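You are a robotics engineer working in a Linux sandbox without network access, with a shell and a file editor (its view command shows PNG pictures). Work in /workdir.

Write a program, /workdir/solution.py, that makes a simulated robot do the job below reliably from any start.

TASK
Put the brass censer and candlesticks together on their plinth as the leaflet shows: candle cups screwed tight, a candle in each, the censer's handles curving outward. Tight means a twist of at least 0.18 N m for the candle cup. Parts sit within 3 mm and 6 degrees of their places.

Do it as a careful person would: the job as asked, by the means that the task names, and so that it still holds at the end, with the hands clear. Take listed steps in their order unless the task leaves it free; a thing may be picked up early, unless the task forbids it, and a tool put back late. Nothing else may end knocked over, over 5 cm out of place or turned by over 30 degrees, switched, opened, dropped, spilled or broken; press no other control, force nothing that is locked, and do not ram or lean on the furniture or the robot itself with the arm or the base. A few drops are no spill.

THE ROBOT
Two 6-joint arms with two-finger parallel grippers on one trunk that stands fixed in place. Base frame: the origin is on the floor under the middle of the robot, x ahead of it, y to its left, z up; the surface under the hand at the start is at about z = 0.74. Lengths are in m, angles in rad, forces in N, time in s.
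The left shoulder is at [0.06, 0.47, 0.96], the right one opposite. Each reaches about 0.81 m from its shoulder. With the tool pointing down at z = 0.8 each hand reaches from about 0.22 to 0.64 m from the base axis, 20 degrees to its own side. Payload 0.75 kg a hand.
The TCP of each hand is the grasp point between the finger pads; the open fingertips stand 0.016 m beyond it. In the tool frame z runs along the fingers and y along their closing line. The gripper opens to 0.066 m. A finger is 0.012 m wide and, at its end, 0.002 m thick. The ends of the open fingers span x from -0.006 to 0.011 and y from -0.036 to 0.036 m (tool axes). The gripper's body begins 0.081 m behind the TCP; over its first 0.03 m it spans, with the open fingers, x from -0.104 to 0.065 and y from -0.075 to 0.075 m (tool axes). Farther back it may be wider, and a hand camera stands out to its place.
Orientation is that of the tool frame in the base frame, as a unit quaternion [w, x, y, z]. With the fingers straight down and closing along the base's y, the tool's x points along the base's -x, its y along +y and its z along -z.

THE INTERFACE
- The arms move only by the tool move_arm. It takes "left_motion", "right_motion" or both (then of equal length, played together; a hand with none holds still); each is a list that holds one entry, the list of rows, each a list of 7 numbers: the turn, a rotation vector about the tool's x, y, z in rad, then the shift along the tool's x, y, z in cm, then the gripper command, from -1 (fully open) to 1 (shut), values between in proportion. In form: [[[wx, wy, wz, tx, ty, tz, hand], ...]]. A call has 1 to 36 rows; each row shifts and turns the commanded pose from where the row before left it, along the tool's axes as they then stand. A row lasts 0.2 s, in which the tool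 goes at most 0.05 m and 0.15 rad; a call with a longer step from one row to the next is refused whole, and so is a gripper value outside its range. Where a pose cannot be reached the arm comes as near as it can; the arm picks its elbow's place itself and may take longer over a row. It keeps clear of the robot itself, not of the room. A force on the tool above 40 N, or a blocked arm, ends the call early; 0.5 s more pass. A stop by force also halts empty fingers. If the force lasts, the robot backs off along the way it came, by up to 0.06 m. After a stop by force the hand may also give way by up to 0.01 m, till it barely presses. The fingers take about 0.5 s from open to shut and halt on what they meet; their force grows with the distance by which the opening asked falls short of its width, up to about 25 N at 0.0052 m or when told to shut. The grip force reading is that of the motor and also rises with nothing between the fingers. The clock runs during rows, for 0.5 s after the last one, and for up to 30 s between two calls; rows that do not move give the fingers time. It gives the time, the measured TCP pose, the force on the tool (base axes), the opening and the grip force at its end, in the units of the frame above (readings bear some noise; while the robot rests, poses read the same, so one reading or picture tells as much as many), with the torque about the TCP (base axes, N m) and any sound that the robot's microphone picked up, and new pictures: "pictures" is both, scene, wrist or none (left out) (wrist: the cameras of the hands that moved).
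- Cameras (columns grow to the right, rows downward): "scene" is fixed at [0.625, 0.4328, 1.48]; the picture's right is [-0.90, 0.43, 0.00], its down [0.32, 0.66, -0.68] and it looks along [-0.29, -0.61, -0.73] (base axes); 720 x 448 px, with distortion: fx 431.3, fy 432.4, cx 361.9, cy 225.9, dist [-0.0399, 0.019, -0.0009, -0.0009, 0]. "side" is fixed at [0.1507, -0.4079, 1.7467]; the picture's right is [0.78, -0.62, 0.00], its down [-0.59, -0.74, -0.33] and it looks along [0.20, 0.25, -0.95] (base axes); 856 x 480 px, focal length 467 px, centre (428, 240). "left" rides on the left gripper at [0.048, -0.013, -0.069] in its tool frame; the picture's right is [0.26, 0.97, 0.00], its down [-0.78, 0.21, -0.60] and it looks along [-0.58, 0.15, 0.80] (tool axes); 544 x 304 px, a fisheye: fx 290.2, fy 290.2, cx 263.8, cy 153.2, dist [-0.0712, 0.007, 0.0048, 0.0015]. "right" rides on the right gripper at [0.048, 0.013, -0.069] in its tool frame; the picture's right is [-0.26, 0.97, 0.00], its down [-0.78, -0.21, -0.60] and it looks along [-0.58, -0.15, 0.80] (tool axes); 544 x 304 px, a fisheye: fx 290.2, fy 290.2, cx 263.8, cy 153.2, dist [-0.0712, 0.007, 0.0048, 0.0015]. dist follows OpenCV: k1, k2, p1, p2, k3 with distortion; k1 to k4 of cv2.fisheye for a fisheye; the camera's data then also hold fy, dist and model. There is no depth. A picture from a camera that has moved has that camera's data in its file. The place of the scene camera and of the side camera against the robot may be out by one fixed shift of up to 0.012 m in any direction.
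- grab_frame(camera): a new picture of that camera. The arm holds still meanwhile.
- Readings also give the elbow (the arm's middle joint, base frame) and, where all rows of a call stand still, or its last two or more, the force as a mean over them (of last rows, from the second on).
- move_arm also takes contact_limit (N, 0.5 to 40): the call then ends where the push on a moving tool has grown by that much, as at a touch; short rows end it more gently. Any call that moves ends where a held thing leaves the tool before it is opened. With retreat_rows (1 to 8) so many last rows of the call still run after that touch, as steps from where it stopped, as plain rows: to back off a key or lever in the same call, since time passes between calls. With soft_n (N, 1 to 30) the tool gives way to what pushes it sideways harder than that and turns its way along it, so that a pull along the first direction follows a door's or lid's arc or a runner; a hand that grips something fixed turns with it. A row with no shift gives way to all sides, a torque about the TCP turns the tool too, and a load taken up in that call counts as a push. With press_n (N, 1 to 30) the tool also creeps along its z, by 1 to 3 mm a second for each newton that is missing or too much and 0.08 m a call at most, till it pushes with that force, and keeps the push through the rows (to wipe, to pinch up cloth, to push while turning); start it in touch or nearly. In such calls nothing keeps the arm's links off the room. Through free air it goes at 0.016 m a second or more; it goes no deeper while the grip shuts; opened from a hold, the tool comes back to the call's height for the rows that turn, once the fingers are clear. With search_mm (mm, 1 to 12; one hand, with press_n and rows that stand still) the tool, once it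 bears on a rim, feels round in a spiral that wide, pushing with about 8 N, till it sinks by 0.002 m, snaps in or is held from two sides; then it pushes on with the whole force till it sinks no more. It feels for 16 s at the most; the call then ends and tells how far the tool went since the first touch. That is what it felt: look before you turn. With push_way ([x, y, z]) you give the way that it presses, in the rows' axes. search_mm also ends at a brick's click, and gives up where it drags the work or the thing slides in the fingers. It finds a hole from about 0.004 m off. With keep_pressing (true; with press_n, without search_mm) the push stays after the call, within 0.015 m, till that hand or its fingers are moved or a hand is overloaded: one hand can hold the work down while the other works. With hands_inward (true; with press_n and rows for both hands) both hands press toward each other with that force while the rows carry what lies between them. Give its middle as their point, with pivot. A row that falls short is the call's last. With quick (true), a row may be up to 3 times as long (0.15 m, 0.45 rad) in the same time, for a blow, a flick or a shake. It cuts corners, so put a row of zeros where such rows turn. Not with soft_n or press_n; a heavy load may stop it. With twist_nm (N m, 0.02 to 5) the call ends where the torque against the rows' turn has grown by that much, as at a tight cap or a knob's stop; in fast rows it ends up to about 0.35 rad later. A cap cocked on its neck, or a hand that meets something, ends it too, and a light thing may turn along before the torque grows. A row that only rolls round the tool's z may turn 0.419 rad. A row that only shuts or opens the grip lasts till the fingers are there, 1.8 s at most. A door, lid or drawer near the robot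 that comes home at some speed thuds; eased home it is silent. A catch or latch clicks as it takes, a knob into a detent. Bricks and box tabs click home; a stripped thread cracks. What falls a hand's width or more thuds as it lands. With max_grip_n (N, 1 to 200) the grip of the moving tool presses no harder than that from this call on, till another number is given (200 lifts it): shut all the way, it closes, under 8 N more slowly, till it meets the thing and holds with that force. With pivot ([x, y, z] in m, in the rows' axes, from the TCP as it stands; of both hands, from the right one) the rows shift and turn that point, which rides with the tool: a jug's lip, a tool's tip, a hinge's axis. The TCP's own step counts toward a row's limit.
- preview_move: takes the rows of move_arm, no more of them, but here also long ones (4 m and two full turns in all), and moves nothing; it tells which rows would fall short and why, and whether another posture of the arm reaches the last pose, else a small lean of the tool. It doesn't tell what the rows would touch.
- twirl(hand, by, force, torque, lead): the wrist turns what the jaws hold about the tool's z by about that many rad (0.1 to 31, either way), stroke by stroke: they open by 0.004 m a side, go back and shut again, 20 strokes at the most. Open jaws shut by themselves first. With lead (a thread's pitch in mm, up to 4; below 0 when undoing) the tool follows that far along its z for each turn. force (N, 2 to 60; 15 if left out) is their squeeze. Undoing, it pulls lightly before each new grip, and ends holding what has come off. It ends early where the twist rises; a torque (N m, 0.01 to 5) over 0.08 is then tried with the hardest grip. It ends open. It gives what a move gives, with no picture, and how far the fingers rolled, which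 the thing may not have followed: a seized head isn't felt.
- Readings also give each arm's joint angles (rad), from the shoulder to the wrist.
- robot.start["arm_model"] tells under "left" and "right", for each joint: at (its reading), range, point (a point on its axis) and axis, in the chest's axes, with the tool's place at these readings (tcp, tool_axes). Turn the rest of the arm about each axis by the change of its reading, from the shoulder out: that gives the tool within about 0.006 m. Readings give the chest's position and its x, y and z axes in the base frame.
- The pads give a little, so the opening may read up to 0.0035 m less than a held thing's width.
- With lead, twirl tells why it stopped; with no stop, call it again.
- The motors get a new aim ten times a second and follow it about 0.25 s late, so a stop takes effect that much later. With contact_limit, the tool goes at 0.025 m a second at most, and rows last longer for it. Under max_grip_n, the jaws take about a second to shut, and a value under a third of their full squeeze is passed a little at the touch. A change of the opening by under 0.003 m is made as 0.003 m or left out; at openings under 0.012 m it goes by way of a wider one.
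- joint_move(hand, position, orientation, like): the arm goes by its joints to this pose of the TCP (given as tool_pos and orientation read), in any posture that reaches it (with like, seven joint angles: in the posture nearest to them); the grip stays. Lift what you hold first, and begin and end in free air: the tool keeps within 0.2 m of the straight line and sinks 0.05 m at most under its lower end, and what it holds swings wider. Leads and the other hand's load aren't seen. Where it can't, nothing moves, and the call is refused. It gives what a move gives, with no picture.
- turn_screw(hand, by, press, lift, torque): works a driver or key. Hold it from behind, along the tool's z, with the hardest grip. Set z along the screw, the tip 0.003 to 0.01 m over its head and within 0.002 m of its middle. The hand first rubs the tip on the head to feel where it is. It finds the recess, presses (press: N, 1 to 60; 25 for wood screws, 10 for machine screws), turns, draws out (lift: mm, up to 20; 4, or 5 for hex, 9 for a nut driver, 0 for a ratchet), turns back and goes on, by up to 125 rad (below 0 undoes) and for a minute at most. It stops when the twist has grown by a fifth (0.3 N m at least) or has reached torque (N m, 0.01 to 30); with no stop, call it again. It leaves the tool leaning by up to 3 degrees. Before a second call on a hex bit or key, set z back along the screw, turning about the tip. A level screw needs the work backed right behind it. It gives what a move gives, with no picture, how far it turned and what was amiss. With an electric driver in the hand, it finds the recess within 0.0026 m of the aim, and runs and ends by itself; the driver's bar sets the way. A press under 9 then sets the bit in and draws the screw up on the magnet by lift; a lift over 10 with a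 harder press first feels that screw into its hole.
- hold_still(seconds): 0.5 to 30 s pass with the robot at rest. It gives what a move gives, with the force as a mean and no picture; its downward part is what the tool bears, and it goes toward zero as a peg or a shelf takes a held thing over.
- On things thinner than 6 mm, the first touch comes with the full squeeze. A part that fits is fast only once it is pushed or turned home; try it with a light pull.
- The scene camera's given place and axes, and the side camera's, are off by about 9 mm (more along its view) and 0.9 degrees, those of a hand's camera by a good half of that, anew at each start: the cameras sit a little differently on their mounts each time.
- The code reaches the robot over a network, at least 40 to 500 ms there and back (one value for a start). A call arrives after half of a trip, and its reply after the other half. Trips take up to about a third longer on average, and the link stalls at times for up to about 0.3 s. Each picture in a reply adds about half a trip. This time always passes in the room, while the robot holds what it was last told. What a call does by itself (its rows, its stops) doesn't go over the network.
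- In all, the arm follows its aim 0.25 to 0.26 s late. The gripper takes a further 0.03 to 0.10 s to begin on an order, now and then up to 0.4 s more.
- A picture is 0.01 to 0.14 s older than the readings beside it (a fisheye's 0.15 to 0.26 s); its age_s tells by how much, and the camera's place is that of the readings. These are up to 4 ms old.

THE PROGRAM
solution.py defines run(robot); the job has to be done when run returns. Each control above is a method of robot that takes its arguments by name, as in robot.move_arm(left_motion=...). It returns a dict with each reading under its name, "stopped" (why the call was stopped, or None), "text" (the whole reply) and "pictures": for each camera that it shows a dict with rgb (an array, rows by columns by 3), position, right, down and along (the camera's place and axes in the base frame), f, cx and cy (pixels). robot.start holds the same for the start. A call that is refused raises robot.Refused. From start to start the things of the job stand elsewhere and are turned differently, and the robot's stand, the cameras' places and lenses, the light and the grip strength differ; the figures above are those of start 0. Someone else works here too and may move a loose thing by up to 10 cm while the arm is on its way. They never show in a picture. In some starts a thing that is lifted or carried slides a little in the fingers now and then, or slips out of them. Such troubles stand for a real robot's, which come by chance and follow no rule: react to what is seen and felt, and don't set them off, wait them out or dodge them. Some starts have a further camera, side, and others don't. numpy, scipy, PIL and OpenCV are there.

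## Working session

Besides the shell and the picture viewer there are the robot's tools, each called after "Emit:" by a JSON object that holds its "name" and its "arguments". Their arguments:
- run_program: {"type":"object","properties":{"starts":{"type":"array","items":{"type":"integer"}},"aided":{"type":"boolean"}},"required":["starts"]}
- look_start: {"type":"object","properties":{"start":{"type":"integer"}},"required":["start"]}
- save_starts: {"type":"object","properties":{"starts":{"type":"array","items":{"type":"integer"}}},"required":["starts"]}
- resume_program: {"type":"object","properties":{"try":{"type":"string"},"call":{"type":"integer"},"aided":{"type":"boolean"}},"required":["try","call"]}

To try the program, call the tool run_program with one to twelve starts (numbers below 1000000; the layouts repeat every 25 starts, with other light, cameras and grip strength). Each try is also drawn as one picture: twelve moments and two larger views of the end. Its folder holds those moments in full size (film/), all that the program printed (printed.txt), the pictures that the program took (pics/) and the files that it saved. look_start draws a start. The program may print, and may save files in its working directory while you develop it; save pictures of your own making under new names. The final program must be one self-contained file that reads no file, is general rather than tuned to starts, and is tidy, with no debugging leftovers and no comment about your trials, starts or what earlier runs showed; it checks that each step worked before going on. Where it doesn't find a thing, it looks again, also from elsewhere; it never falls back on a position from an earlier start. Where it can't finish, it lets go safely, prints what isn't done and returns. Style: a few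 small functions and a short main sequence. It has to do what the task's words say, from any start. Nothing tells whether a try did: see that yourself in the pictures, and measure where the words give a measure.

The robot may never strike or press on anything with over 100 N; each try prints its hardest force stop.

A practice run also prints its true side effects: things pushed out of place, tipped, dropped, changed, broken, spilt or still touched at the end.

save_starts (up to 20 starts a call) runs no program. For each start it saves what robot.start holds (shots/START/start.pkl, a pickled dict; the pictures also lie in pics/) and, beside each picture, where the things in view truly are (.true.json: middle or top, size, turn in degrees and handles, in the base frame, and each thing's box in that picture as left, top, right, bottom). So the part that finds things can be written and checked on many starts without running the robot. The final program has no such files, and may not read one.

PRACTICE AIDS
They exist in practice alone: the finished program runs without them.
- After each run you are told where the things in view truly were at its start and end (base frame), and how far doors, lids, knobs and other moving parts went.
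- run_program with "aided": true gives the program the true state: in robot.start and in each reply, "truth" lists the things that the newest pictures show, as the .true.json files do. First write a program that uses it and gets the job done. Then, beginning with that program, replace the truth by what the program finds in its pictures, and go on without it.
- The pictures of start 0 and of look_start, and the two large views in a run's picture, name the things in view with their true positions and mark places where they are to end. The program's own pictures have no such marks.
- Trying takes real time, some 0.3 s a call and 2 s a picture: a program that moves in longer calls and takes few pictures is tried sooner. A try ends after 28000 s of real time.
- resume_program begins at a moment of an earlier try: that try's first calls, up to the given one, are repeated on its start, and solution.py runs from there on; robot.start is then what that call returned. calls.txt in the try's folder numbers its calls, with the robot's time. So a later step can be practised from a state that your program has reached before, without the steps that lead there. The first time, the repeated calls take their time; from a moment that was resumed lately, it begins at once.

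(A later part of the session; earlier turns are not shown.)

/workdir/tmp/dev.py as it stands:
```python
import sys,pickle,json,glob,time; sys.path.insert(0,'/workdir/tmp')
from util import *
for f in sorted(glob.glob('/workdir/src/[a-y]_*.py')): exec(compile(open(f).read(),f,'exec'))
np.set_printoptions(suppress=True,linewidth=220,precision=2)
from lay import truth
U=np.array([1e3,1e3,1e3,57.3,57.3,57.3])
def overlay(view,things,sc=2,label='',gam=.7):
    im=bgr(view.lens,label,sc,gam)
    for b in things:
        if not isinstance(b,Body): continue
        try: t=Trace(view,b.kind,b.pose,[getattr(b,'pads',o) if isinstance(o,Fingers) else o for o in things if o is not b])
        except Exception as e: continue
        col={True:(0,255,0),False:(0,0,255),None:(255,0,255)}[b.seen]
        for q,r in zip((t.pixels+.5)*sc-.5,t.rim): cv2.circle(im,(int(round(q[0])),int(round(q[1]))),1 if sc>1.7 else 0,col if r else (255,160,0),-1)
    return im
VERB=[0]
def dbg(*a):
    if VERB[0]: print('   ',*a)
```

```bash
cd /workdir && cat src/i_find.py src/i_stray.py src/j_search.py
```

```text
# ---------------------------------------------------------------- finding things

def seeds(view, kind, places, others):
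    """Poses among the places at which the kind's material fills its shape in the view, the best first."""
    shape, rated = kind.shape, []
    places = places[view.shows(places + shape.middle) & (length(places - view.eye) < 0.38 + shape.size / 3)]
    places = places[~hidden(view.eye, places + shape.middle + 0.2 * unit(places + shape.middle - view.eye), others)]
    for angle in np.arange(0, kind.period or 0.1, 25 * DEG) if len(places) else ():
        spokes = apply(frame(turn=UP * angle), shape.dots[::1 + len(shape.dots) // 30] - shape.middle)
        inside, around = (view.sample(view.matter[kind.matter], view.project(
            places[:, None] + shape.middle + reach * spokes)).mean(1) for reach in (0.6, 1.6))
        rated += [(rate, frame(place, UP * angle)) for rate, place in zip(inside - 0.4 * around, places) if rate > 0.35]
    return [pose for _, pose in sorted(rated, key=lambda pair: -pair[0])[:120]]


def guesses(view, kind, area, others):
    """A few rough poses within the area (x range, y range) at which the kind's rim lies on the view's edges."""
    spacing = max(0.014, kind.shape.size / 5)
    level = TABLE if kind is PLINTH else TRAY
    places = np.stack(np.meshgrid(*(np.arange(*ends, spacing) for ends in area), [level]), -1).reshape(-1, 3)
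    spread = spread_of(np.array([1, 1, 0]) * spacing / MM / 2.5, (0, 0, 10 * bool(kind.period)))
    rated, best = [], []
    for pose in seeds(view, kind, places, others):
        trace = Trace(view, kind, pose, others, most=60)
        if trace.rim.sum() >= 12:
            nudge = trace.seek(spread, 150)
            rated.append((trace.rate(nudge[None], 2.5)[0] * min(1, trace.extent / 120), nudged(pose, nudge)))
    for _, pose in sorted(rated, key=lambda pair: -pair[0]):
        if sum(length(pose[:3, 3] - other[:3, 3]) < spacing for other in best) < 1 + bool(kind.period):
            best.append(pose)
    return best[:6]


def merit(view, kind, found):
    """How sure a fit is of a thing that stands free: its edges met, its material, and enough of it in sight."""
    if found is None:
        return 0
    hull = cv2.convexHull(np.float32(view.project(apply(found.pose, kind.shape.dots))))
    return found.met * found.border * min(1, found.extent / (0.75 * cv2.arcLength(hull, True)))


def matches(arm, view, kinds, area):
    """The merit, kind and pose of each likely thing in the view that is not known yet, the surest first."""
    world, found = arm.world, []
    others = [arm.fingers(), *world.bodies]
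    for kind in kinds:
        for pose in guesses(view, kind, area, others):
            link = world.motion(arm, pose[:3, 3])
            spread = link @ world.cov @ link.T + spread_of((3, 3, 1.5), (0.3, 0.3, 4))
            fitted = fit(view, kind, pose, spread, others)
            if (rate := merit(view, kind, fitted)) > 0.58:
                ray = fitted.pose[:3, 3] - view.eye
                place = view.eye + ray * (pose[2, 3] - view.eye[2]) / ray[2]
                found.append((rate, kind, frame(place, UP * heading(fitted.pose))))
            dbg('match', kind.name, pose[:2, 3] * 1000, round(float(rate), 2)) if rate > 0.45 else 0
    return sorted(found, key=lambda match: -match[0])


def covered(view, kind, pose, bodies):
    """Whether a known thing takes up the place of this one in the view."""
    middle = view.project(apply(pose, kind.shape.middle))
    hulls = (cv2.convexHull(np.float32(view.project(body.dots))) for body in bodies if body.kind not in RACKED)
    return any(cv2.pointPolygonTest(hull, middle.tolist(), False) >= 0 for hull in hulls)


def missing(world, kinds):
    return [kind for kind in kinds if len(world.of_kind(kind)) < 1 + (kind in PAIRS)]


def discover(arm, view, kinds, area):
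    """Notes the missing things that show in the view, and drops the loose ones that are not there after all."""
    world = arm.world
    for body in world.bodies:
        laden = body.root.kind is PLINTH and any(b.parent is body.root for b in world.bodies)
        if body.misses >= min(2, body.sightings) and body.seen is False and not laden:
            dbg('forget', body.kind.name)
            world.forget(body)
    for _, kind, pose in matches(arm, view, missing(world, kinds), area):
        if missing(world, [kind]) and not covered(view, kind, pose, world.bodies):
            spread = spread_of((4, 4, 0.3 if kind is PLINTH else 1.5), (0.1, 0.1, 4))
            body = world.put(Body(kind), None, pose, spread)
            if not world.measure(arm, view, body):
                world.forget(body)


def recognise(arm, view, kind, parent, seat):
    """Notes a missing part if it stands at this pose on the parent, and which way round."""
    world, spread = arm.world, spread_of((1, 1, 0.7 + kind.thread / 2), (1.5, 1.5, 3))
    poses = [parent.pose @ seat @ frame(turn=UP * turn) for turn in (0, np.pi)]
    if missing(world, [kind]) and all(length(b.place - poses[0][:3, 3]) > 0.02 for b in world.of_kind(kind)):
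        fits = [fit(view, kind, pose, spread, [arm.fingers(), *world.bodies]) for pose in poses]
        rates = [found.met * found.border if found else 0 for found in fits]
        dbg('recognise', kind.name, np.round(rates, 2))
        if max(rates) > 0.4:
            world.measure(arm, view, world.put(Body(kind), parent, poses[np.argmax(rates)], spread))


# ---------------------------------------------------------------- finding a part in any attitude

def unexplained(view, kind, bodies):
    """How much each pixel looks like the kind's material; undecided where known things of that material are."""
    image = view.matter[kind.matter].copy()
    if kind.matter == 'wax':
        image = ramp(image, 0.5, 0.9)
    for body in bodies:
        if body.kind.matter == kind.matter:
            hull = cv2.convexHull(np.int32(view.project(body.dots)))
            cv2.fillConvexPoly(image, hull, 0.4)
            cv2.polylines(image, [hull], True, 0.4, 3)
    return image


def patches(view, kind, bodies, area):
    """Places within the area (x range, y range) at which something unknown of the kind's material shows."""
    cell = 0.003
    grid = np.stack(np.meshgrid(*(np.arange(*ends, cell) for ends in area), [TRAY + 0.01]), -1)[:, :, 0]
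    shown = view.shows(grid) & (length(grid - view.eye) < 0.42)
    shown &= view.sample(unexplained(view, kind, bodies), view.project(grid)) > 0.6
    count, labels, stats, _ = cv2.connectedComponentsWithStats(cv2.morphologyEx(
        np.uint8(shown), cv2.MORPH_OPEN, np.ones((2, 2))))
    sizes = stats[:, cv2.CC_STAT_AREA] * cell ** 2 / kind.shape.size ** 2
    return [grid[labels == label].mean(0) for label in range(1, count) if 0.035 < sizes[label] < 2]


def attitudes(views, kind, bodies, place, count=800):
    """Differing poses near a place at which a part's shape lies within its material in all views, the best first."""
    shape, draws = kind.shape, np.random.default_rng(0)
    spokes = draws.permutation(shape.dots)[:50] - shape.middle
    images = [cv2.GaussianBlur(unexplained(view, kind, bodies), (0, 0), 2) for view in views]

    def rate(turns, middles):
        points = middles[:, None] + spokes @ np.swapaxes(turns, 1, 2)
        within = np.mean([view.sample(image, view.project(points)) for view, image in zip(views, images)], (0, 2))
        return within - 20 * np.maximum(TABLE - points[..., 2].min(1), 0)

    turns = Rotation.random(count, draws).as_matrix()
    middles = [*place[:2], TRAY] - np.outer((turns[:, 2] @ spokes.T).min(1), UP)
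    rates = rate(turns, middles)
    for scale in np.geomspace(1, 0.1, 40):
        other_turns = Rotation.from_rotvec(draws.normal(size=(count, 3)) * 0.2 * scale).as_matrix() @ turns
        other_middles = middles + draws.normal(size=(count, 3)) * 0.006 * scale
        other_rates = rate(other_turns, other_middles)
        better = other_rates > rates
        turns[better], middles[better], rates[better] = other_turns[better], other_middles[better], other_rates[better]
    telling, poses = [0, 2] if kind.period > np.pi else [2], []
    for best in np.argsort(-rates):
        if all(length((pose[:3, :3] - turns[best])[:, telling].T).max() > 0.5 for pose in poses):
            poses.append(frame(middles[best] - turns[best] @ shape.middle, turns[best]))
    return poses


def fit_views(views, kind, bodies, pose):
    """Fits a part to several views at once; gives its merit and its pose."""
    noise = spread_of(0.7, 0.2)
    for shift, turn in ((2, 6), (1, 3), (0.3, 0.5)):
        swing = carried(-pose[:3, :3] @ kind.shape.middle)
        spread = swing @ spread_of(shift, turn) @ swing.T
        fits = [fit(view, kind, pose, spread + noise, [view.fingers, *bodies]) for view in views]
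        info, told = np.linalg.inv(spread), np.zeros(6)
        for found in filter(None, fits):
            kept = np.linalg.inv(np.eye(6) + found.info @ noise)
            info, told = info + kept @ found.info, told + kept @ found.told
        pose = nudged(pose, np.linalg.solve(info, told))
    return np.mean([found.met * (0.5 + found.border / 2) if found else 0 for found in fits]), pose


# ---------------------------------------------------------------- searching

@dataclass
class Ground:
    """A part of the table with the kinds that stand there and the places (x, y, bearing) to look at it from."""
    side: str
    kinds: tuple
    area: tuple
    lookouts: tuple


MIDDLE = Ground('right', (PLINTH,), ((0.17, 0.72), (-0.45, 0)),
                ((0.36, -0.2, 0), (0.44, -0.2, 80), (0.48, -0.22, -10), (0.42, -0.25, -80)))
DARK_TRAY = Ground('right', CENSER_PARTS, ((0.17, 0.72), (-0.78, -0.35)),
                   ((0.40, -0.53, -90), (0.42, -0.56, 90), (0.45, -0.56, 0), (0.32, -0.56, 170)))
RED_TRAY = Ground('left', CANDLESTICK_PARTS, ((0.17, 0.72), (-0.12, 0.36)),
                  ((0.40, -0.06, -70), (0.37, 0.1, 0), (0.44, 0.1, -90), (0.51, 0.11, -10), (0.43, 0.13, 70)))
GROUNDS = (MIDDLE, DARK_TRAY, RED_TRAY)


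def ground_round(place, kind):
    """The ground within a hand's length of a place."""
    x, y = place[:2]
    side, ahead = ('left', -40) if y > -0.06 else ('right', 30 if y > -0.4 else 0)
    return Ground(side, (kind,), ((x - 0.14, x + 0.14), (y - 0.14, y + 0.14)),
                  [(x, y, ahead + turn) for turn in (0, 70, -70)])


def park(arm):
    y = 0.3 if arm.side == 'left' else -0.42
    if length(arm.place - [0.313, y, TABLE + 0.23]) > 0.03:
        look_at(arm, 0.40, y, 0)


def tune(arm):
    """Learns where an arm's camera sits, and leaves the arm parked."""
    pictures = []
    for bearing in (50, -50, 0):
        look_at(arm, 0.40, 0.2 if arm.side == 'left' else -0.35, bearing * DEG)
        pictures.append(arm.picture())
    arm.mount, share = fit_mount(arm.mount, arm.width, pictures)
    dbg('tuned', arm.side, arm.bias * 1000, share)
    arm.tuned = True
    park(arm)


def search(arm, ground, kinds, rounds=3):
    """Looks over a ground, from ever new places, until all of the kinds are found and seen twice."""
    world, draws = arm.world, np.random.default_rng(len(arm.world.slots))
    for scatter in np.arange(rounds)[:, None] * [0.02, 0.03, 25]:
        for x, y, bearing in ground.lookouts + draws.normal(size=(len(ground.lookouts), 3)) * scatter:
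            look_at(arm, x, y, bearing * DEG)
            discover(arm, arm.look(), kinds, ground.area)
            if not missing(world, kinds) and all(b.sightings > 1 for b in world.bodies if b.kind in kinds):
                return


def inspect_rack(arm, rack):
    """Looks along a rack from close by to note what stands in it."""
    kind = RACKED[rack.kind]
    for turn in sorted((90, -90, 60, -120), key=lambda turn: -np.cos(heading(rack.pose) + turn * DEG))[:3]:
        if missing(arm.world, [kind]):
            look_at(arm, *rack.place[:2], heading(rack.pose) + turn * DEG, 0.15)
            view = arm.look(rack)
            for side in (-30, 30) if rack.seen else ():
                recognise(arm, view, kind, rack, frame(np.array([0, side, 2.5]) * MM))
    if rack.misses > 1:
        arm.world.forget(rack)


def bare_places(arm):
    """Places between the arms round which the pictures show only flat table or tray, and known things."""
    world, cell = arm.world, 0.004
    grid = np.stack(np.meshgrid(np.arange(0.15, 0.56, cell), np.arange(-0.2, 0.2, cell), [TABLE + 0.002]), -1)[:, :, 0]
    points, shown, rough = grid.reshape(-1, 3), False, False
    for x, y, bearing in ((0.33, 0.0, -90), (0.36, -0.02, -20), (0.30, 0.0, -150)):
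        look_at(arm, x, y, bearing * DEG)
        view = arm.look()
        slope = length(np.concatenate([cv2.blur(s, (3, 3)) for s in view.slopes], -1)) / (view.colour.sum(-1) + 60)
        odd = np.uint8((slope > 0.022) | (cv2.blur(view.matter['wood'] + view.matter['cloth'], (7, 7)) < 0.5))
        for body in world.bodies:
            cv2.fillConvexPoly(odd, hull := cv2.convexHull(np.int32(view.project(body.dots))), 0)
            cv2.polylines(odd, [hull], True, 0, 13)
        clear = view.shows(points) & ~arm.fingers(4 * MM).hides(view.eye, points) & (length(points - view.eye) < 0.45)
        odd = view.sample(cv2.dilate(odd, np.ones((3, 3))), view.project(grid)).ravel() > 0
        shown, rough = shown | clear, rough | clear & odd
    room = cv2.distanceTransform(np.pad(np.uint8(shown & ~rough).reshape(grid.shape[:2]), 1), cv2.DIST_L2, 5)
    np.savez('bare.npz', shown=shown.reshape(grid.shape[:2]), rough=rough.reshape(grid.shape[:2]), room=room)  # dbg
    return grid[(room[1:-1, 1:-1] * cell > 0.042) & (grid[..., 0] > Room(world).dots[:, 0].min() - 0.01)]
```

```bash
cd /workdir && cat src/k_handle.py src/l_screw.py src/m_job.py src/z_harness.py
```

```text
# ---------------------------------------------------------------- picking and placing

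def fingertip(kind):
    """The point of the hand that is to meet a part's pinch; for a cup it lies on the wrist's axis."""
    return np.array([0 if kind.thread else 2.5, 0, 8]) * MM


def grasp_of(kind, turn, pitch):
    """The hand's pose in a part's frame."""
    return downward(kind.pinch, turn, pitch) @ frame(-fingertip(kind))


def opening_for(kind):
    return min(WIDEST, (kind.width + 16) * MM)


def strain(arm, room, pose, kind):
    """How badly a hand pose suits for taking or leaving a part; under 1 is good, over 10 will not do."""
    joints, miss = arm.solve(pose)
    if miss > 1 * MM:
        return 20 + miss / MM
    miss = arm.solve(raised(pose, (kind.entry + 15) * MM), joints)[1]
    clearance = min(room.clearance(raised(pose, lift), hand_boxes(opening_for(kind))) for lift in (0, 0.02))
    return (3 * miss / MM + 12 * np.exp(-clearance / (3 * MM)) + 4 * max(0, 0.7 - joints[2])
            + 0.03 * joints[5] ** 2 + 0.1 * abs(joints[3]))


def turned(pose, period):
    """The pose turned about its z by each multiple of the period, or finely all round."""
    return [pose @ frame(turn=UP * turn) for turn in np.arange(0, 2 * np.pi - 0.1, period or 15 * DEG)]


def plan(arm, part, goals, across=None):
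    """The grasp, and the one of the part's goal poses, that serve best, with their strain.

    At the goal the camera should look square to the direction across, where one is given.
    """
    room, kind, rated, best = Room(arm.world, part), part.kind, {}, (None, None, np.inf)

    def rate(pose, across=None):
        key = tuple(np.round(pose[:3].ravel(), 3))
        if key not in rated:
            rated[key] = strain(arm, room, pose, kind)
        return rated[key] + (0 if across is None else (pose[:3, 0] @ across) ** 2)

    for pitch in np.array([0, 7, 14, 21, 30, 40]) * DEG:
        for turn, blind in (kind.flats or dict.fromkeys(range(0, 360, 15), 0)).items():
            for grasp in [grasp_of(kind, turn * DEG, p) for p in ({pitch, -pitch} if kind.flats else [pitch])]:
                if (first := rate(part.pose @ grasp) + 6 * pitch + blind) < best[2]:
                    best = min([best] + [(grasp, goal, first + rate(goal @ grasp, across)) for goal in goals],
                               key=lambda option: option[2])
        if best[2] < 6 * pitch + 1.5:
            break
    dbg('plan', arm.side, kind.name, 'pitch %.0f strain %.1f' % ((np.pi - lean(best[0])) / DEG, best[2]))
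    return best


def gripped(part, hand):
    """A part's pose once the closing fingers have centred and squared it."""
    local, kind = inverse(hand) @ part.pose, part.kind
    axes = local[:3, :3]
    axes = frame(turn=np.cross(axes[:, 2], unit(axes[:, 2] * [1, 0, 1])))[:3, :3] @ axes
    if kind.flats:
        normal = axes[:, np.argmax(abs(axes[1]))]
        axes = frame(turn=np.cross(normal, [0, np.sign(normal[1]), 0]))[:3, :3] @ axes
    return hand @ frame(apply(local, kind.pinch) * [1, 0, 1] - axes @ kind.pinch, axes)


def line_up(arm, tip, spot, tolerance):
    """Turns the waist and the wrist till the shoulder alone would bring a point of the hand onto the spot."""
    push = np.zeros(6)
    for _ in range(7):
        joints, point = arm.joints, apply(arm.pose, tip)
        moves = (lever(point - arm.place) @ arm.hand_at(joints)[1]) * [1, 1, 0, 0, 1, 0]
        step = np.linalg.lstsq(moves, spot - point)[0] * [1, 0, 1, 1, 1, 1]
        misses = abs(step) * length(moves.T)
        dbg('  line', (step * length(moves.T))[[0, 4]] * 1000)
        if length(misses) < tolerance:
            break
        push = np.where(misses > tolerance / 2, step + push * (push * step > 0), 0)
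        arm.follow([joints + push], free=False)
        push = np.where(abs(arm.joints - joints) < 0.001, np.clip(push, -0.004, 0.004), 0)


def headroom(part):
    """How far a part stands above its pinch."""
    return part.dots[:, 2].max() - apply(part.pose, part.kind.pinch)[2]


def approach(arm, part, grasp):
    """Brings the open fingers down round a part, looking at it on the way."""
    above, arm.opening = headroom(part) + 0.012, opening_for(part.kind)
    travel(arm, arm.solve(raised(part.pose @ grasp, above + 0.04), stiff=0.1)[0])
    for first, height in ((True, above + 0.012), (False, above / 2), (False, 0.001)):
        arm.look(part)
        if part.misses > 1 or first and not arm.world.in_sight(part):
            arm.world.forget(part)
            raise Trouble(f'the {part.kind.name} is not where it was')
        arm.glide(raised(part.pose @ grasp, height), 0.3)


def seize(arm, part, tip):
    """Brings the point tip between the open fingers onto a part's pinch, and shuts them."""
    kind = part.kind
    for _ in range(3):
        arm.look()
        line_up(arm, tip, apply(part.pose, kind.pinch), 0.8 * MM)
        off = apply(part.pose, kind.pinch) - apply(arm.pose, tip)
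        dbg('pick off', -off * 1000)
        if length(off * [1, 1, 0.6]) < 2.5 * MM:
            break
        arm.glide(frame(off) @ arm.pose, 0.3)
    arm.relax()
    arm.set_opening(0)
    dbg('closed', round(arm.width / MM, 1), arm.reply[arm.side + '_finger_force'])
    if not arm.holds(kind):
        arm.world.forget(part)
        raise Trouble(f'the {kind.name} is not between the fingers')


def pick(arm, part, grasp):
    """Takes a part and lifts it clear."""
    approach(arm, part, grasp)
    seize(arm, part, fingertip(part.kind))
    part.origin = part.parent, part.local
    arm.world.put(part, arm, gripped(part, arm.pose), spread_of((0.7, 0.5, 0.4), (0.5, 0.5, 1)))
    before = part.local  # dbg
    arm.look()
    arm.glide(raised(arm.pose, 0.035), 0.3)
    arm.look()
    dbg('in hand', part.seen, gap(part.local, before) * U, round(arm.width / MM, 1))


def lower(arm, target, entry):
    """Lets the part in the hand down till it bears on something lightly; tells how high above its target."""
    part, stalls, axis = arm.load, 0, None
    while (height := part.place[2] - target[2, 3]) > -0.006 and stalls < 2:
        depth = 0.004 + 0.0015 * stalls
        if height > entry - 0.003 or height < 0.004:
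            arm.dip(depth)
        else:
            axis = frame(part.place, target[:3, :3]) if axis is None else axis
            arm.glide(raised(axis, part.place[2] - depth - axis[2, 3]) @ inverse(part.local), 0.2, free=False)
        stalls = stalls + 1 if height - (part.place[2] - target[2, 3]) < 0.001 else 0
        dbg('  down', gap(part.pose, target) * U, ((arm.aim - arm.joints - arm.lag(arm.joints, arm.slack)) * 1000).round())
    arm.relax()
    arm.world.loosen(part, arm.play(spread_of((0.2, 0.1, 0.2), (0.1, 0.5, 0.2))))
    return height


def insert(arm, parent, seat):
    """Brings the part in the hand onto its seat, a pose on the parent, trying again a little aside where it catches."""
    part = arm.load
    entry = part.kind.entry * MM if parent else 0.005

    def target(height=0.0):
        return raised(parent.pose @ seat if parent else seat, height)

    def hand(height):
        return target(height) @ inverse(part.local)

    back = frame(unit(hand(0)[:3, 0] * [1, 1, 0]) * -0.015)
    travel(arm, arm.solve(back @ hand(entry + 0.04), stiff=0.1)[0])
    for height in (0.022, 0.012):
        arm.look(parent)
        if parent and not any(body.seen for body in arm.world.bodies if body.root is parent.root):
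            raise Trouble(f'the {parent.kind.name} is not where it was')
        arm.glide(hand(entry + height), 0.3)
    for attempt in range(14):
        aside = frame(turn=UP * 2.4 * attempt)[:3, 0] * 0.5 * MM * np.sqrt(max(0, attempt - 1))
        arm.look()
        arm.glide(frame(aside) @ hand(entry + 0.005), 0.3)
        if parent:
            arm.look()
            line_up(arm, part.local[:3, 3], target(entry)[:3, 3] + aside, 0.5 * MM)
        height = lower(arm, target(), entry if parent else -np.inf)
        arm.look()
        dbg('lowered', part.kind.name, attempt, gap(part.pose, target()) * U)
        if not parent or height < 0.003:
            return
        arm.glide(hand(entry + 0.012), 0.3, free=False)
        arm.world.loosen(parent, spread_of((0.2, 0.2, 0), (0, 0, 0.1)))
    raise Trouble(f'the {part.kind.name} does not go in')


def release(arm, part, parent):
    """Lets go of a part, draws the hand off upward and looks whether the part has stayed."""
    world = arm.world
    world.put(part, parent, part.pose, spread_of(0.7, 1))
    arm.set_opening(opening_for(part.kind))
    arm.look()
    for step in ((0, 0, headroom(part) + 0.035), unit(arm.pose[:3, 0] * [1, 1, 0]) * -0.02 + UP * 0.015):
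        arm.glide(frame(step) @ arm.pose, 0.4)
        arm.look()
        if part.seen:
            return
    if part.seen is False:
        world.forget(part)
        raise Trouble(f'the {part.kind.name} has not stayed where it was put')


def set_down(arm, parent, pose):
    """Leaves the part in the hand in its rack or on the table."""
    part = arm.load
    insert(arm, parent, pose)
    release(arm, part, parent)
    arm.world.put(part, parent, frame(part.place, UP * heading(part.pose)), spread_of(0.7, (0.2, 0.2, 1)))


# ---------------------------------------------------------------- screwing

TIGHT = 0.18    # N m


def arc(arm, cup, way):
    """The joint path on which the hand goes on round a cup's axis, clockwise (1) or back (-1), as far as is free."""
    room, boxes, path = Room(arm.world, cup), hand_boxes(opening_for(CUP)), [arm.joints]
    for angle in way * np.arange(0.1, 2.95, 0.1):
        if lean(arm.pose) > np.pi - 4 * DEG:
            pose = arm.hand_at(arm.joints + np.eye(6)[5] * angle)[0]
        else:
            pose = frame(cup.place, -UP * angle) @ frame(-cup.place) @ arm.pose
        joints, miss = arm.solve(pose, path[-1])
        if miss > 0.3 * MM or room.clearance(pose, boxes) < 2 * MM:
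            break
        path.append(joints)
    return path[1:] if len(path) > 2 else []


def regrip(arm, cup, shift=0.0):
    """Opens the fingers, goes back round the cup and takes it anew, shifted this far toward the pads' middle."""
    arm.set_opening(opening_for(CUP))
    arm.relax()
    arm.world.loosen(cup, spread_of((0.2, 0.2, 1), 0.2))
    while path := arc(arm, cup, -1):
        arm.follow(path)
    seize(arm, cup, fingertip(CUP) + [shift, 0, 0])
    arm.dip(0.004)


def run_down(arm, cup):
    """Turns a cup on as far as the hand can go; tells by how many turns, and whether it has caught."""
    turns, caught = 0, False
    while not caught and (path := arc(arm, cup, 1)):
        before = heading(arm.pose)
        caught = not arm.follow(path, free=False, twist_nm=0.12)
        turns += (before - heading(arm.pose) + 0.1) % (2 * np.pi) / (2 * np.pi)
        dbg('stroke %d%% turns' % (100 * turns), caught, round(arm.twist * 100), round(arm.width / MM, 1), arm.joints, cup.local[:3, 3] * 1000)
    return turns, caught


def tighten(arm, cup, foot):
    """Screws down the cup between the fingers, stroke by stroke, till a slow turn meets the twist of a tight one."""
    arm.world.put(cup, foot, cup.pose, spread_of(0.5, 0.5))
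    arm.dip(0.004)
    turns, tries = 0, 0
    while turns < 9 and tries < 8:
        stroke, caught = run_down(arm, cup)
        turns += max(stroke, 0.1)
        regrip(arm, cup, 2 * MM * caught)
        if caught:
            twist, tries = TIGHT + max(0.04 - 0.01 * tries, 0.005), tries + 1
            before = arm.joints  # dbg
            tight = not arm.follow(arc(arm, cup, 1)[:4] or [arm.joints], 0.2, free=False, twist_nm=twist)
            dbg('firm', tight, round(twist * 100), round(arm.twist * 100), round((arm.joints - before)[5] * 1000), round(arm.width / MM, 1))
            if tight:
                return
            regrip(arm, cup)
    raise Trouble('the candle cup does not get tight')


# ---------------------------------------------------------------- the job

def lies_at(part, goals):
    """Whether a part is at one of these poses, or screwed down from there."""
    off = min((gap(part.pose, goal) for goal in goals), key=lambda off: length(off[3:]))
    off[2] -= np.clip(off[2], -part.kind.thread * MM, 0)
    return length(off[:3]) < 4 * MM and length(off[3:]) < 12 * DEG


class Job:
    def __init__(self, robot):
        self.world = World()
        self.left, self.right = self.arms = [Arm(robot, self.world, side) for side in ('left', 'right')]
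        self.fitted, self.bare = [], None

    def take_turn(self, side):
        """Parks the other arm and gives the one of this side."""
        park(self.left if side == 'right' else self.right)
        return getattr(self, side)

    def free_hands(self):
        """Puts back what a hand still holds, and opens fingers that are shut."""
        for arm in self.arms:
            if arm.load:
                set_down(arm, *arm.load.origin)
            elif arm.opening == 0:
                arm.set_opening(min(WIDEST, max(arm.width + 0.016, 0.04)))

    def survey(self):
        """Finds the plinth, all parts, and room to pass a part from hand to hand."""
        for arm in self.arms:
            if not arm.tuned:
                tune(arm)
        for plinth in self.world.of_kind(PLINTH):
            self.world.forget(plinth)
        for ground in GROUNDS:
            if missing(self.world, ground.kinds):
                search(self.take_turn(ground.side), ground, ground.kinds)
            for rack in [body for body in self.world.bodies if body.kind in RACKED and body.kind in ground.kinds]:
                inspect_rack(self.take_turn(ground.side), rack)
        if self.bare is None:
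            self.bare = bare_places(self.take_turn('left'))
        if missing(self.world, [PLINTH]):
            raise Trouble('cannot find the plinth')

    def free_seats(self, kind):
        """The bearers, and the poses on them, that still lack a part of this kind."""
        seat = frame(np.array([kind.seat[0], 0, kind.seat[1]]) * MM)
        seats = [(bearer, frame(turn=UP * turn) @ seat) for bearer in self.world.of_kind(PLINTH) + self.fitted
                 if bearer.kind is kind.bearer for turn in ((0, np.pi) if kind.seat[0] else (0,))]
        return [(bearer, seat) for bearer, seat in seats
                if all(length(part.place - apply(bearer.pose, seat[:3, 3])) > 0.02
                       for part in self.fitted if part.kind is kind)]

    def find(self, kind, bearer, seat):
        """Looks for a missing part: on its seat, in its rack, round where it was last, then everywhere."""
        world, last = self.world, self.world.lost.get(kind)
        if last is not None and length((last - apply(bearer.pose, seat[:3, 3]))[:2]) < 0.03:
            recognise(self.right, self.view_of(last, 0), kind, bearer, seat)
        racks = [rack for rack in RACKED if RACKED[rack] is kind]
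        grounds = sorted(GROUNDS, key=lambda ground: not {kind, *racks} & set(ground.kinds))
        for ground in ([] if last is None else [ground_round(last, kind)]) + grounds:
            for rack in [body for body in world.bodies if body.kind in racks]:
                if missing(world, [kind]):
                    inspect_rack(self.take_turn(grounds[0].side), rack)
            if missing(world, [kind]):
                search(self.take_turn(ground.side), ground, missing(world, racks) or [kind], 1 + (ground is grounds[0]))
        if missing(world, [kind]):
            raise Trouble(f'cannot find the {kind.name}')

    def view_of(self, place, turn, slant=0.45):
        """The right hand looks at a place over the plinth from close by."""
        arm = self.take_turn('right')
        bearing = np.arctan2(*(place - arm.shoulder)[1::-1]) + turn
        look_at(arm, *place[:2], bearing, 0.11, place[2], slant)
        return arm.look()

    def spot_for(self, part):
        """A bare place on the table, away from other things, that both hands reach well."""
        room = KDTree(Room(self.world, part).dots[:, :2]).query(self.bare[:, :2])[0]
        stretch = np.max([length(self.bare - arm.shoulder) for arm in self.arms], 0)
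        return self.bare[np.argmin(stretch + 3 * np.maximum(0.06 - room, 0))]

    def fetch(self, part, goals, across):
        """The right hand takes a part, which the left passes over if need be; tells the goal that it suits."""
        grasp, goal, cost = plan(self.right, part, goals, across)
        spot = self.spot_for(part)
        far = length(part.place - self.right.shoulder) > length(spot - self.right.shoulder) + 0.03
        if far and part.place[1] > -0.15 and (cost > 3 or lean(grasp) < np.pi - 0.1):
            grasp, goal, _ = plan(self.left, part, turned(frame(spot, UP * heading(part.pose)), 0))
            pick(self.take_turn('left'), part, grasp)
            set_down(self.left, None, goal)
            grasp, goal, cost = plan(self.right, part, goals, across)
        if cost > 20:
            raise Trouble(f'cannot reach the {part.kind.name} or its place')
        pick(self.take_turn('right'), part, grasp)
        return goal

    def fit_one(self, kind, bearer, seat):
        """Brings a loose part of the kind to its seat."""
        world, arm = self.world, self.right
        if missing(world, [kind]):
            self.find(kind, bearer, seat)
        for body in world.bodies:
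            if body.parent is None:
                world.loosen(body, spread_of((1, 1, 0), (0, 0, 0.4)))
        goals = turned(bearer.pose @ seat, kind.period)
        part = min((part for part in world.of_kind(kind) if part not in self.fitted),
                   key=lambda part: (not lies_at(part, goals), length(part.place - arm.shoulder)))
        if not lies_at(part, goals):
            around = [inverse(bearer.pose) @ goal for goal in goals]
            goal = self.fetch(part, goals, bearer.pose[:3, 0] if bearer.kind is PLINTH else None)
            insert(arm, bearer, next(pose for pose, other in zip(around, goals) if other is goal))
        elif kind.thread:
            approach(self.take_turn('right'), part, plan(arm, part, [part.pose])[0])
            seize(arm, part, fingertip(kind))
        if kind.thread:
            tighten(arm, part, bearer)
        if arm.opening == 0:
            release(arm, part, bearer)
        dbg('left', kind.name, part.seen, gap(part.pose, bearer.pose @ seat)[:3] * 1000, round(lean(part.pose) / DEG, 1))
        if not lies_at(part, turned(bearer.pose @ seat, kind.period)):
            raise Trouble(f'the {kind.name} does not sit in its place')
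        place = [*part.place[:2], apply(bearer.pose, seat[:3, 3])[2] - kind.thread * MM]
        world.put(part, bearer, frame(place, UP * heading(part.pose)), spread_of(0.7, (0.2, 0.2, 1)))
        self.fitted.append(part)

    def check(self):
        """Looks whether the topmost parts are still in place, as they can be only if all is sound below."""
        for part in [part for part in self.fitted if part.kind in (HANDLE, FINIAL, CANDLE)]:
            if not any(self.view_of(part.place, turn * DEG, 0.9) and part.seen for turn in (0, 50, -50)):
                self.fitted.remove(part)
                self.world.forget(part)
                raise Trouble(f'the {part.kind.name} is no longer in its place')

    def work(self):
        """Does what is still to be done."""
        self.free_hands()
        if not self.fitted:
            self.survey()
        for kind in ORDER:
            while seats := self.free_seats(kind):
                save_state(kind.name, self)  # dbg
                self.fit_one(kind, *seats[0])
        self.check()

    def leave(self):
        """Lets go of all and takes the hands away."""
        for arm in self.arms:
            if arm.load:
                set_down(arm, None, frame(self.spot_for(arm.load), UP * heading(arm.load.pose)))
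        self.free_hands()
        for arm in self.arms:
            park(arm)


def succeeds(step, robot):
    try:
        step()
    except (Trouble, robot.Refused) as trouble:
        print(trouble)
        dbg('TROUBLE', trouble)
        return False
    return True


def run(robot):
    job, failures = Job(robot), []
    while not (done := succeeds(job.work, robot)) and failures.count(len(job.fitted)) < 3:
        failures.append(len(job.fitted))
    any(succeeds(job.leave, robot) for _ in range(3))
    if not done:
        lacking = [kind.name for kind in ORDER if sum(part.kind is kind for part in job.fitted) < 1 + (kind in PAIRS)]
        print('Not done:', ', '.join(lacking) or 'the last check')
import pickle, time, os, io, traceback
np.set_printoptions(suppress=True, linewidth=220, precision=2)
U = np.array([1e3, 1e3, 1e3, 57.3, 57.3, 57.3])
LOG, LOOKS, BASE = [], [0], [0]
def dbg(*a):
    with open('dbg.txt', 'a') as f: print('[%d]' % (BASE[0] + len(LOG)), *a, file=f)
def short(b): return b.kind.name.split()[-1][:4]
import builtins
def print(*a, **k): builtins.print(*a, **k) if 'file' in k else builtins.print('[%d]' % (BASE[0] + len(LOG)), *[str(x)[:90] for x in a])
class Spy:
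    def __init__(s, robot): s.robot, s.start, s.Refused = robot, robot.start, robot.Refused
    def __getattr__(s, name):
        def call(**kw):
            r = getattr(s.robot, name)(**kw)
            LOG.append((name, kw, {k: v for k, v in r.items() if k != 'pictures'}))
            if r.get('stopped'): dbg('STOP', name, r['stopped'])
            if r.get('heard'): dbg('SOUND', r['heard'])
            return r
        return call
_study = World.study
def study(self, arm, view):
    before = arm.camera; n = BASE[0] + len(LOG)
    _study(self, arm, view)
    held = arm.load
    dbg('look', arm.side[0], (gap(arm.camera, before) * U).round(1), ' '.join('%s%s%d/%d' % (short(b), '+' if b.seen else '!', b.found.met * 100, b.found.border * 100) for b in self.bodies if b.seen is False or b.seen and (b.parent is not None or length(b.place - arm.place) < .09)))
    ids = {b: i for i, b in enumerate(self.bodies)}
    pickle.dump(dict(n=n, side=arm.side, png=cv2.imencode('.png', view.lens['rgb'])[1], lens={k: v for k, v in view.lens.items() if k != 'rgb'}, camera=arm.camera, before=before, hand=arm.pose, width=arm.width,
        joints=arm.joints, slack=arm.slack, aim=arm.aim, errors=arm.errors, read=arm.read,
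        bodies=[(b.kind.name, b.pose, b.seen, 'hand' if b.parent is arm else ids.get(b.parent), b.local) for b in self.bodies]), open('look_%04d.pkl' % n, 'wb'))
World.study = study
def _names(): return {id(v): k for k, v in globals().items() if isinstance(v, (Kind, type))}
def save_state(tag, state):
    names = _names(); names[id(state.left.robot)] = 'robot'
    class P(pickle.Pickler):
        def persistent_id(s, o): return names.get(id(o))
    for a in state.arms: a.reply = {k: v for k, v in a.reply.items() if k != 'pictures'}
    P(open('state_%04d.pkl' % (BASE[0] + len(LOG)), 'wb')).dump(state); dbg('state saved', tag)
def load_state(data, robot):
    class Q(pickle.Unpickler):
        def persistent_load(s, k): return robot if k == 'robot' else globals()[k]
    return Q(io.BytesIO(data)).load()
def run(robot):
    t = time.time()
    try: main(Spy(robot))
    except Exception: dbg(traceback.format_exc()); builtins.print(traceback.format_exc()[-400:])
    pickle.dump(({k: v for k, v in robot.start.items()}, LOG), open('log.pkl', 'wb')); print('real %.0f s, cpu %.0f s, calls %d' % (time.time() - t, time.process_time(), len(LOG)))
RESUME = None
def resumed(robot):
    if RESUME is None: return Job(robot)
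    BASE[0] = RESUME[1]
    return load_state(open('/workdir/runs/%s/state_%04d.pkl' % RESUME, 'rb').read(), robot)
```

```bash
cd /workdir && cat build.py tmp/st.py tmp/lk.py tmp/lk2.py tmp/ed.py tmp/d.sh; ls runs | tail -30; nproc
```

```text
"""python build.py [experiment.py | RUN:CALL]...: dev build; python build.py final: tidy build."""
import glob, re, sys
src = ''.join(open(f).read() for f in sorted(glob.glob('/workdir/src/[a-y]_*.py')))
if 'final' in sys.argv:
    src = ''.join(l for l in src.splitlines(True) if not l.lstrip().startswith('dbg(') and not l.rstrip().endswith('# dbg')).rstrip() + '\n'
else:
    src = src.replace('job, failures = Job(robot)', 'job, failures = resumed(robot)')
    src += '\nmain = run\n' + open('/workdir/src/z_harness.py').read()
    for arg in sys.argv[1:]:
        if ':' in arg: src += 'RESUME = (%r, %s)\n' % (sorted(glob.glob('/workdir/runs/%s*' % arg.split(':')[0]))[0].split('/')[-1], arg.split(':')[1])
        else: src += open(arg).read()
compile(src, 'solution.py', 'exec')
open('/workdir/solution.py', 'w').write(src); print(len(src.splitlines()), 'lines')
from lk import *
def case(run,ns,name,drop_last=True):
    run=sorted(glob.glob(f'/workdir/runs/{run}*'))[0];V=[]
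    for n in ns:
        d,v,h,bs=load_look(f'{run}/look_{n:04d}.pkl');v.fingers=h;V.append(v)
        if n==ns[0]: B=bs
    return V,KINDS[name],B
def show(V,kind,B,pose,label=''):
    ims=[]
    for v in V:
        P=apply(pose,kind.shape.middle);c=v.project(P[None])[0];w=290*kind.shape.size*.6/length(P-v.eye);n=250;sc=n/2/w
        M=np.array([[sc,0,n/2-sc*c[0]],[0,sc,n/2-sc*c[1]]]);im=cv2.warpAffine(bgr(v.lens,'',1,.7),M,(n,n),flags=cv2.INTER_CUBIC)
        t=Trace(v,kind,pose,[v.fingers]+B)
        for q,r in zip(t.pixels@M[:,:2].T+M[:,2],t.rim): cv2.circle(im,(int(q[0]),int(q[1])),1,(0,255,0) if r else (255,160,0),-1)
        cv2.putText(im,label,(3,14),0,.5,(0,255,255));ims.append(im)
    return ims
if __name__=='__main__':
  ims=[]
  for a in sys.argv[1:]:
    run,ns,name=a.split(':');V,kind,B=case(run,list(map(int,ns.split(','))),name)
    P=[patches(v,kind,B,((.17,.72),(-.78,.36))) for v in V];print([np.round(np.array(p)[:,:2]*1e3).tolist() if p else [] for p in P])
    t=time.time();A=attitudes(V,kind,B,P[0][0]);t1=time.time()
    R=[fit_views(V,kind,B,p) for p in A[:10]];print('t',t1-t,time.time()-t1)
    for (m,p),q in zip(R,A): print('  %.2f'%m,apply(p,kind.shape.middle)*1e3,p[:3,2],p[:3,0] if kind.period else '','low %.1f'%(apply(p,kind.shape.dots)[:,2].min()*1e3))
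    m,p=max(R,key=lambda r:r[0]);ims+=show(V,kind,B,p,'%.2f'%m)
  mont(ims,6)
# python tmp/lk.py run n1 n2 ... [-z] [-raw]: overlays of looks
from dev import *
KINDS={k.name:k for k in list(globals().values()) if isinstance(k,Kind)}
def load_look(f):
    d=pickle.load(open(f,'rb'));d['lens']['rgb']=cv2.imdecode(d['png'],1);v=View(d['lens'],d['camera'])
    h=Fingers(d['hand'],d['width'],1.2*MM);bs=[]
    for name,pose,seen,par,loc in d['bodies']:
        b=Body(KINDS[name]);b.local=pose;b.seen=seen;b.par=par;bs.append(b)
        if par=='hand': b.pads=Fingers(d['hand'],max(d['width'],b.kind.width*MM)+1.2*MM,0)
    return d,v,h,bs
if __name__=='__main__':
    run=sorted(glob.glob(f'/workdir/runs/{sys.argv[1]}*'))[0];ims=[];z='-z' in sys.argv
    for n in sys.argv[2:]:
        if n[0]=='-': continue
        d,v,h,bs=load_look(f'{run}/look_{int(n):04d}.pkl')
        sc=2.4 if z else 1.2
        for things in ([[]] if '-raw' in sys.argv else [[],[h]+bs] if '-both' in sys.argv else [[h]+bs]):
            im=overlay(v,things,sc,n)
            if z: im=np.ascontiguousarray(im[0:430,int(165*sc):int(165*sc)+500]);cv2.putText(im,n,(3,14),0,.5,(0,255,255))
            ims.append(im)
    mont(ims,min(len(ims),3 if z else 2))
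# python lk2.py run:n[:x,y,w] ... raw crops
from lk import *
ims=[]
for a in sys.argv[1:]:
    p=a.split(':');run=sorted(glob.glob(f'/workdir/runs/{p[0]}*'))[0];d,v,h,bs=load_look(f'{run}/look_{int(p[1]):04d}.pkl')
    if len(p)>2:
        P=np.array(list(map(float,p[2].split(','))));c=v.project(P[None,:3])[0];w=290*(P[3] if len(P)>3 else .055)/length(P[:3]-v.eye);n=370;sc=n/2/w
        im=cv2.warpAffine(bgr(v.lens,'',1,.7),np.array([[sc,0,n/2-sc*c[0]],[0,sc,n/2-sc*c[1]]]),(n,n),flags=cv2.INTER_CUBIC);cv2.putText(im,p[0][-3:]+':'+p[1],(3,14),0,.5,(0,255,255))
    else: im=bgr(v.lens,p[1],1,.7)
    ims.append(im)
mont(ims,4 if len(p)>2 else 3)
def sub(f,a,b,n=1):
    p='/workdir/src/'+f+'.py';s=open(p).read()
    assert s.count(a)>=1,(f,a[:60]); assert n==0 or s.count(a)==n,(f,a[:60],s.count(a))
    open(p,'w').write(s.replace(a,b))
def cut(f,a,z,b):
    p='/workdir/src/'+f+'.py';s=open(p).read();i=s.index(a);j=s.index(z,i+1) if z else len(s)
    open(p,'w').write(s[:i]+b+s[j:])
#!/bin/bash
# d.sh run(_start) from to [exclude regex]
awk -v a=${2:-0} -v b=${3:-99999} '{n=$1; gsub(/[\[\]]/,"",n); if (n+0>=a && n+0<=b || $1 !~ /^\[/) print}' /workdir/runs/$1/dbg.txt | grep -v "match\|travel h" | grep -v "${4:-XXXX}" | sed -E 's/ +/ /g; s/\[ /[/g; s/([0-9]\.[0-9])[0-9]+/\1/g' | cut -c1-130
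005_start25
006_start2
009_start10
010_start1
010_start12
010_start7
011_start0
012_start0
013_start0
014_start0
015_start0
016_start0
017_start0
018_start0
019_start1
019_start10
019_start17
019_start3
020_start102
020_start104
020_start105
020_start106
020_start107
020_start108
020_start109
020_start111
020_start112
020_start113
020_start114
020_start115
2
```

View /workdir/tmp/a.png

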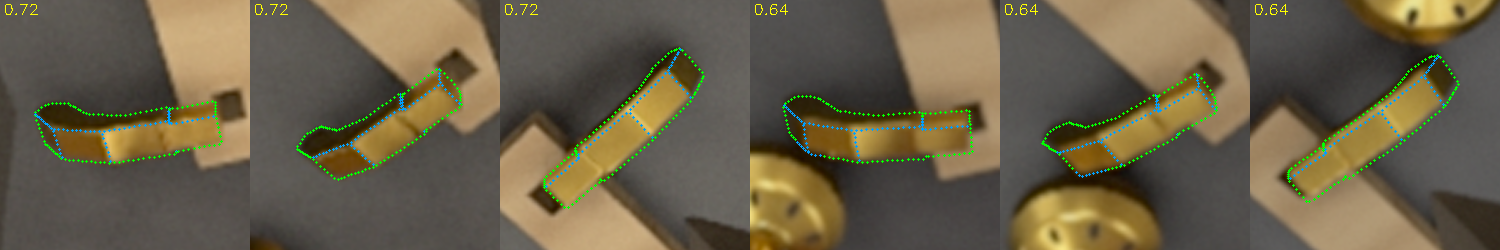

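```bash
cd /workdir && tmp/d.sh 020_start111 2100 2300 | head -60
```

```text
[2100] look r [-0. 0.2 -0.3 -0.1 -0.1 -0.1] bowl+65/91 lid+71/96 pede+69/95 cup+78/76 pan+76/99 pan+72/75 foot+76/88 cand+82/74 ca
[2102] look r [0.1 0.1 0.2 -0.1 0.1 0.1] bowl+67/90 lid+72/83 fini+67/95 pede+74/91 foot+81/95 cup+79/72 pan+74/97 pan+74/79 foot+
[2104] look r [-0.2 -0.3 -0.2 0.1 -0.1 0.1] bowl+71/94 lid+77/80 fini+68/83 pede+74/92 cup+78/66 pan+76/96 pan+74/83 foot+79/87 ca
[2106] look r [0.1 0. 0.2 -0.1 0.1 -0. ] bowl+71/89 lid+72/72 fini+68/85 pede+70/92 cup+77/63 pan+76/98 pan+75/90 foot+78/87 cand+
[2106] line [-0.1 -1.6]
[2107] line [-0.6 -1.6 ]
[2108] line [0.6 1.6]
[2109] line [-0.2 -0. ]
[2110] down [-1.3 -0.0 14.1 -0.1 0.7 0.2] [-1. 3. -3. -2. -3. 4.]
[2111] down [-2.6 0.3 11.2 -0.2 1.2 0.1] [-1. 2. -3. -4. -4. 4.]
[2112] down [-3.0 -0.6 8.0 -0.6 1.7 0.2] [-1. 3. -3. -2. -4. 4.]
[2113] down [-2.0 -0.1 5.9 0.1 -0.4 0.0] [-1. 4. 2. -2. 0. 3.]
[2114] down [-2. -0.0 3.2 0.1 -0.5 0.1] [-1. 6. -2. -2. 4. 3.]
[2115] down [-2.9 0.3 0.1 0.1 0.0 0.0] [-1. 4. -2. -4. 5. 3.]
[2116] down [-2.8 0. -0.0 0.1 0.1 0.1] [0. 11. -2. -4. 5. 5.]
[2117] down [-2.2 -0.6 -0.1 0.0 0.1 0.1] [0. 16. -2. -2. 5. 5.]
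[2119] look r [0. 0.6 0. -0.1 0. 0.1] bowl+71/91 lid+64/37 fini+59/56 pede+73/88 hand+71/85 foot+83/94 cup+76/52 pan+79/99 pan+76/
[2119] lowered candle 0 [-1.8 -0.0 -0.0 0.0 -0.0 0.2]
[2121] look r [0.2 -0.1 0.1 0. 0.1 -0. ] bowl+70/91 lid+65/36 pede+73/87 foot+79/95 cup+76/52 pan+78/98 pan+74/96 cand+82/82 cand+
[2123] look r [0.6 0.2 0.1 0. 0. 0. ] bowl+69/96 lid+71/95 pede+75/90 foot+77/95 cup+79/56 pan+75/97 pan+72/85 foot+76/91 cand+81/
[2123] left candle True [-1.7 0.2 -0.2] 0.6
[2127] look r [1.5 -0.1 -0.3 -0.1 0.4 -0.1] bowl+67/68 lid+74/87 fini+77/85 pede+70/93 foot+75/70 cup+73/87 pan+76/95 cand+82/90
[2132] look r [-0.1 0.3 -0.2 -0.1 0.1 0.1] bowl+71/73 lid+71/81 pede+78/86 pan+81/90 pan+77/99 cand+81/79
[2137] look r [1. -1.4 0.5 0.2 0.3 -0.1] bowl+64/84 lid+73/81 fini+77/91 pede+67/92
[2137] TROUBLE the handle is no longer in its place
[2137] state saved handle
[2142] look r [1.4 -0.2 0.2 -0. 0.6 -0.1] bowl+64/84 lid+73/85 pede+81/86 hand+76/89 foot+80/97 cup+79/90 pan+65/97 foot+78/82 can
[2142] recognise handle [0.7 0.2]
[2142] left handle True [0.9 -0.0 -0.0] 1.7
[2147] look r [1.2 0.3 0.6 -0.2 0.4 -0. ] hand+77/82 foot+77/87 pan+77/79
[2152] look r [0.9 -0.4 0.4 0. 0.2 -0.1] bowl+65/89 lid+77/99 hand+80/97 foot+78/91 pan+71/97
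[2156] look r [0.3 -0.1 -0.3 0.1 0.3 0.1] bowl+73/97 lid+76/93 pan+80/97 pan+75/97 cand+73/69
[2160] look r [0.6 -0.2 -0.3 -0.2 0.3 -0.1] bowl+73/96 pede+71/91 hand+80/94 pan+78/99 foot+76/94
[2160] TROUBLE the finial is no longer in its place
[2160] state saved finial
[2164] look r [1.4 -0.1 -0.2 -0. 0.5 -0.1] bowl+67/94 lid+59/80 pede+82/90 hand+76/93 foot+80/96 pan+73/67 foot+77/69 cand+77/79
[2164] recognise finial [0 0]
[2168] look r [0.9 0.2 0.1 -0.1 0.3 -0. ] bowl+69/91 lid+61/70 pede+70/95 hand+75/86 foot+76/78 pan+76/95 cand+77/87
[2172] look r [-0.5 -0.2 0.2 0. 0.1 0.1] bowl+73/92 lid!50/48 pede+78/94 cup+72/81 pan+80/91 pan+71/92 foot+71/86 cand+78/76 cand+
[2176] look r [0.8 -0.7 -0.2 -0.1 0.5 0.2] bowl+67/93 lid!54/52 pede+67/93 hand+82/94 pan+78/99 pan+70/89 foot+78/96 cand+82/91
[2180] look r [-0.6 0.8 0.3 -0.1 0.1 -0.1] pan+75/98 cand+72/50
[2185] look r [-0.3 0.2 -0.1 -0.1 0.1 -0. ] 
[2189] look r [1. 0.9 1.3 -0.2 0.4 -0.1] foot+85/77 pan+77/89 cand+70/77
[2194] look r [-0.4 0.1 0.3 0. 0.1 0.1] lid!54/6
[2198] look r [-1.3 0.1 0.3 0.1 0. 0.1] 
[2202] look r [0.2 1.1 -0.6 -0.1 0.2 0.1] 
[2206] look r [0.9 -0.2 1.6 -0.1 0.5 -0.2] foot+76/67 pan+75/58 cand+79/76
[2211] look r [-0.4 0.9 1.7 -0.4 -0. 0.1] bowl+67/47 lid+55/25 foot+76/96 pan+67/48
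[2216] look r [0.6 -1.4 0.8 0.2 0.3 -0.1] bowl+71/96 lid+74/86 pede+72/96 foot+76/96 pan+76/95 foot+73/86 hand+80/92
[2220] look r [-2.3 0.1 -0.7 0. -0.3 -0. ] bowl+69/89 lid+60/77 pede+82/83 hand+75/92
[2224] look r [-0.5 -0.6 -0.5 0. 0. 0.1] bowl+72/88 lid+62/84 foot+82/84 pan+80/98 pan+82/93 cand+79/87
[2228] look r [-0.8 0.1 -0.9 -0.2 -0. 0. ] bowl+74/84 pede+70/82 foot+78/91 pan+75/92 pan+70/96 foot+72/98 cand+73/71
[2235] look l [-0.3 -0. -0.3 -0.1 -0. 0.1] 
[2239] look l [0. -0.9 -0.3 0.1 0. 0. ] pan+76/85 foot+79/98
[2243] look l [0.7 -1.2 -0.8 0.1 0.4 -0. ] 
[2247] look l [-0.4 0.2 0.2 0. 0.1 -0. ] 
[2251] look l [-0.6 -0.1 0.1 -0. 0. 0. ] 
[2251] TROUBLE cannot find the finial
[2251] state saved finial
[2259] look r [1.6 -0. -0.1 0. 0.4 -0.1] bowl+68/91 lid+62/82 pede+82/88 hand+73/94 foot+79/94 pan+73/67 foot+78/66 cand+76/78
```

```bash
cd /workdir/tmp && python lk.py 020_start111 2127 2132 2137 2152 2156 2160 
```

```text
(no output)
```

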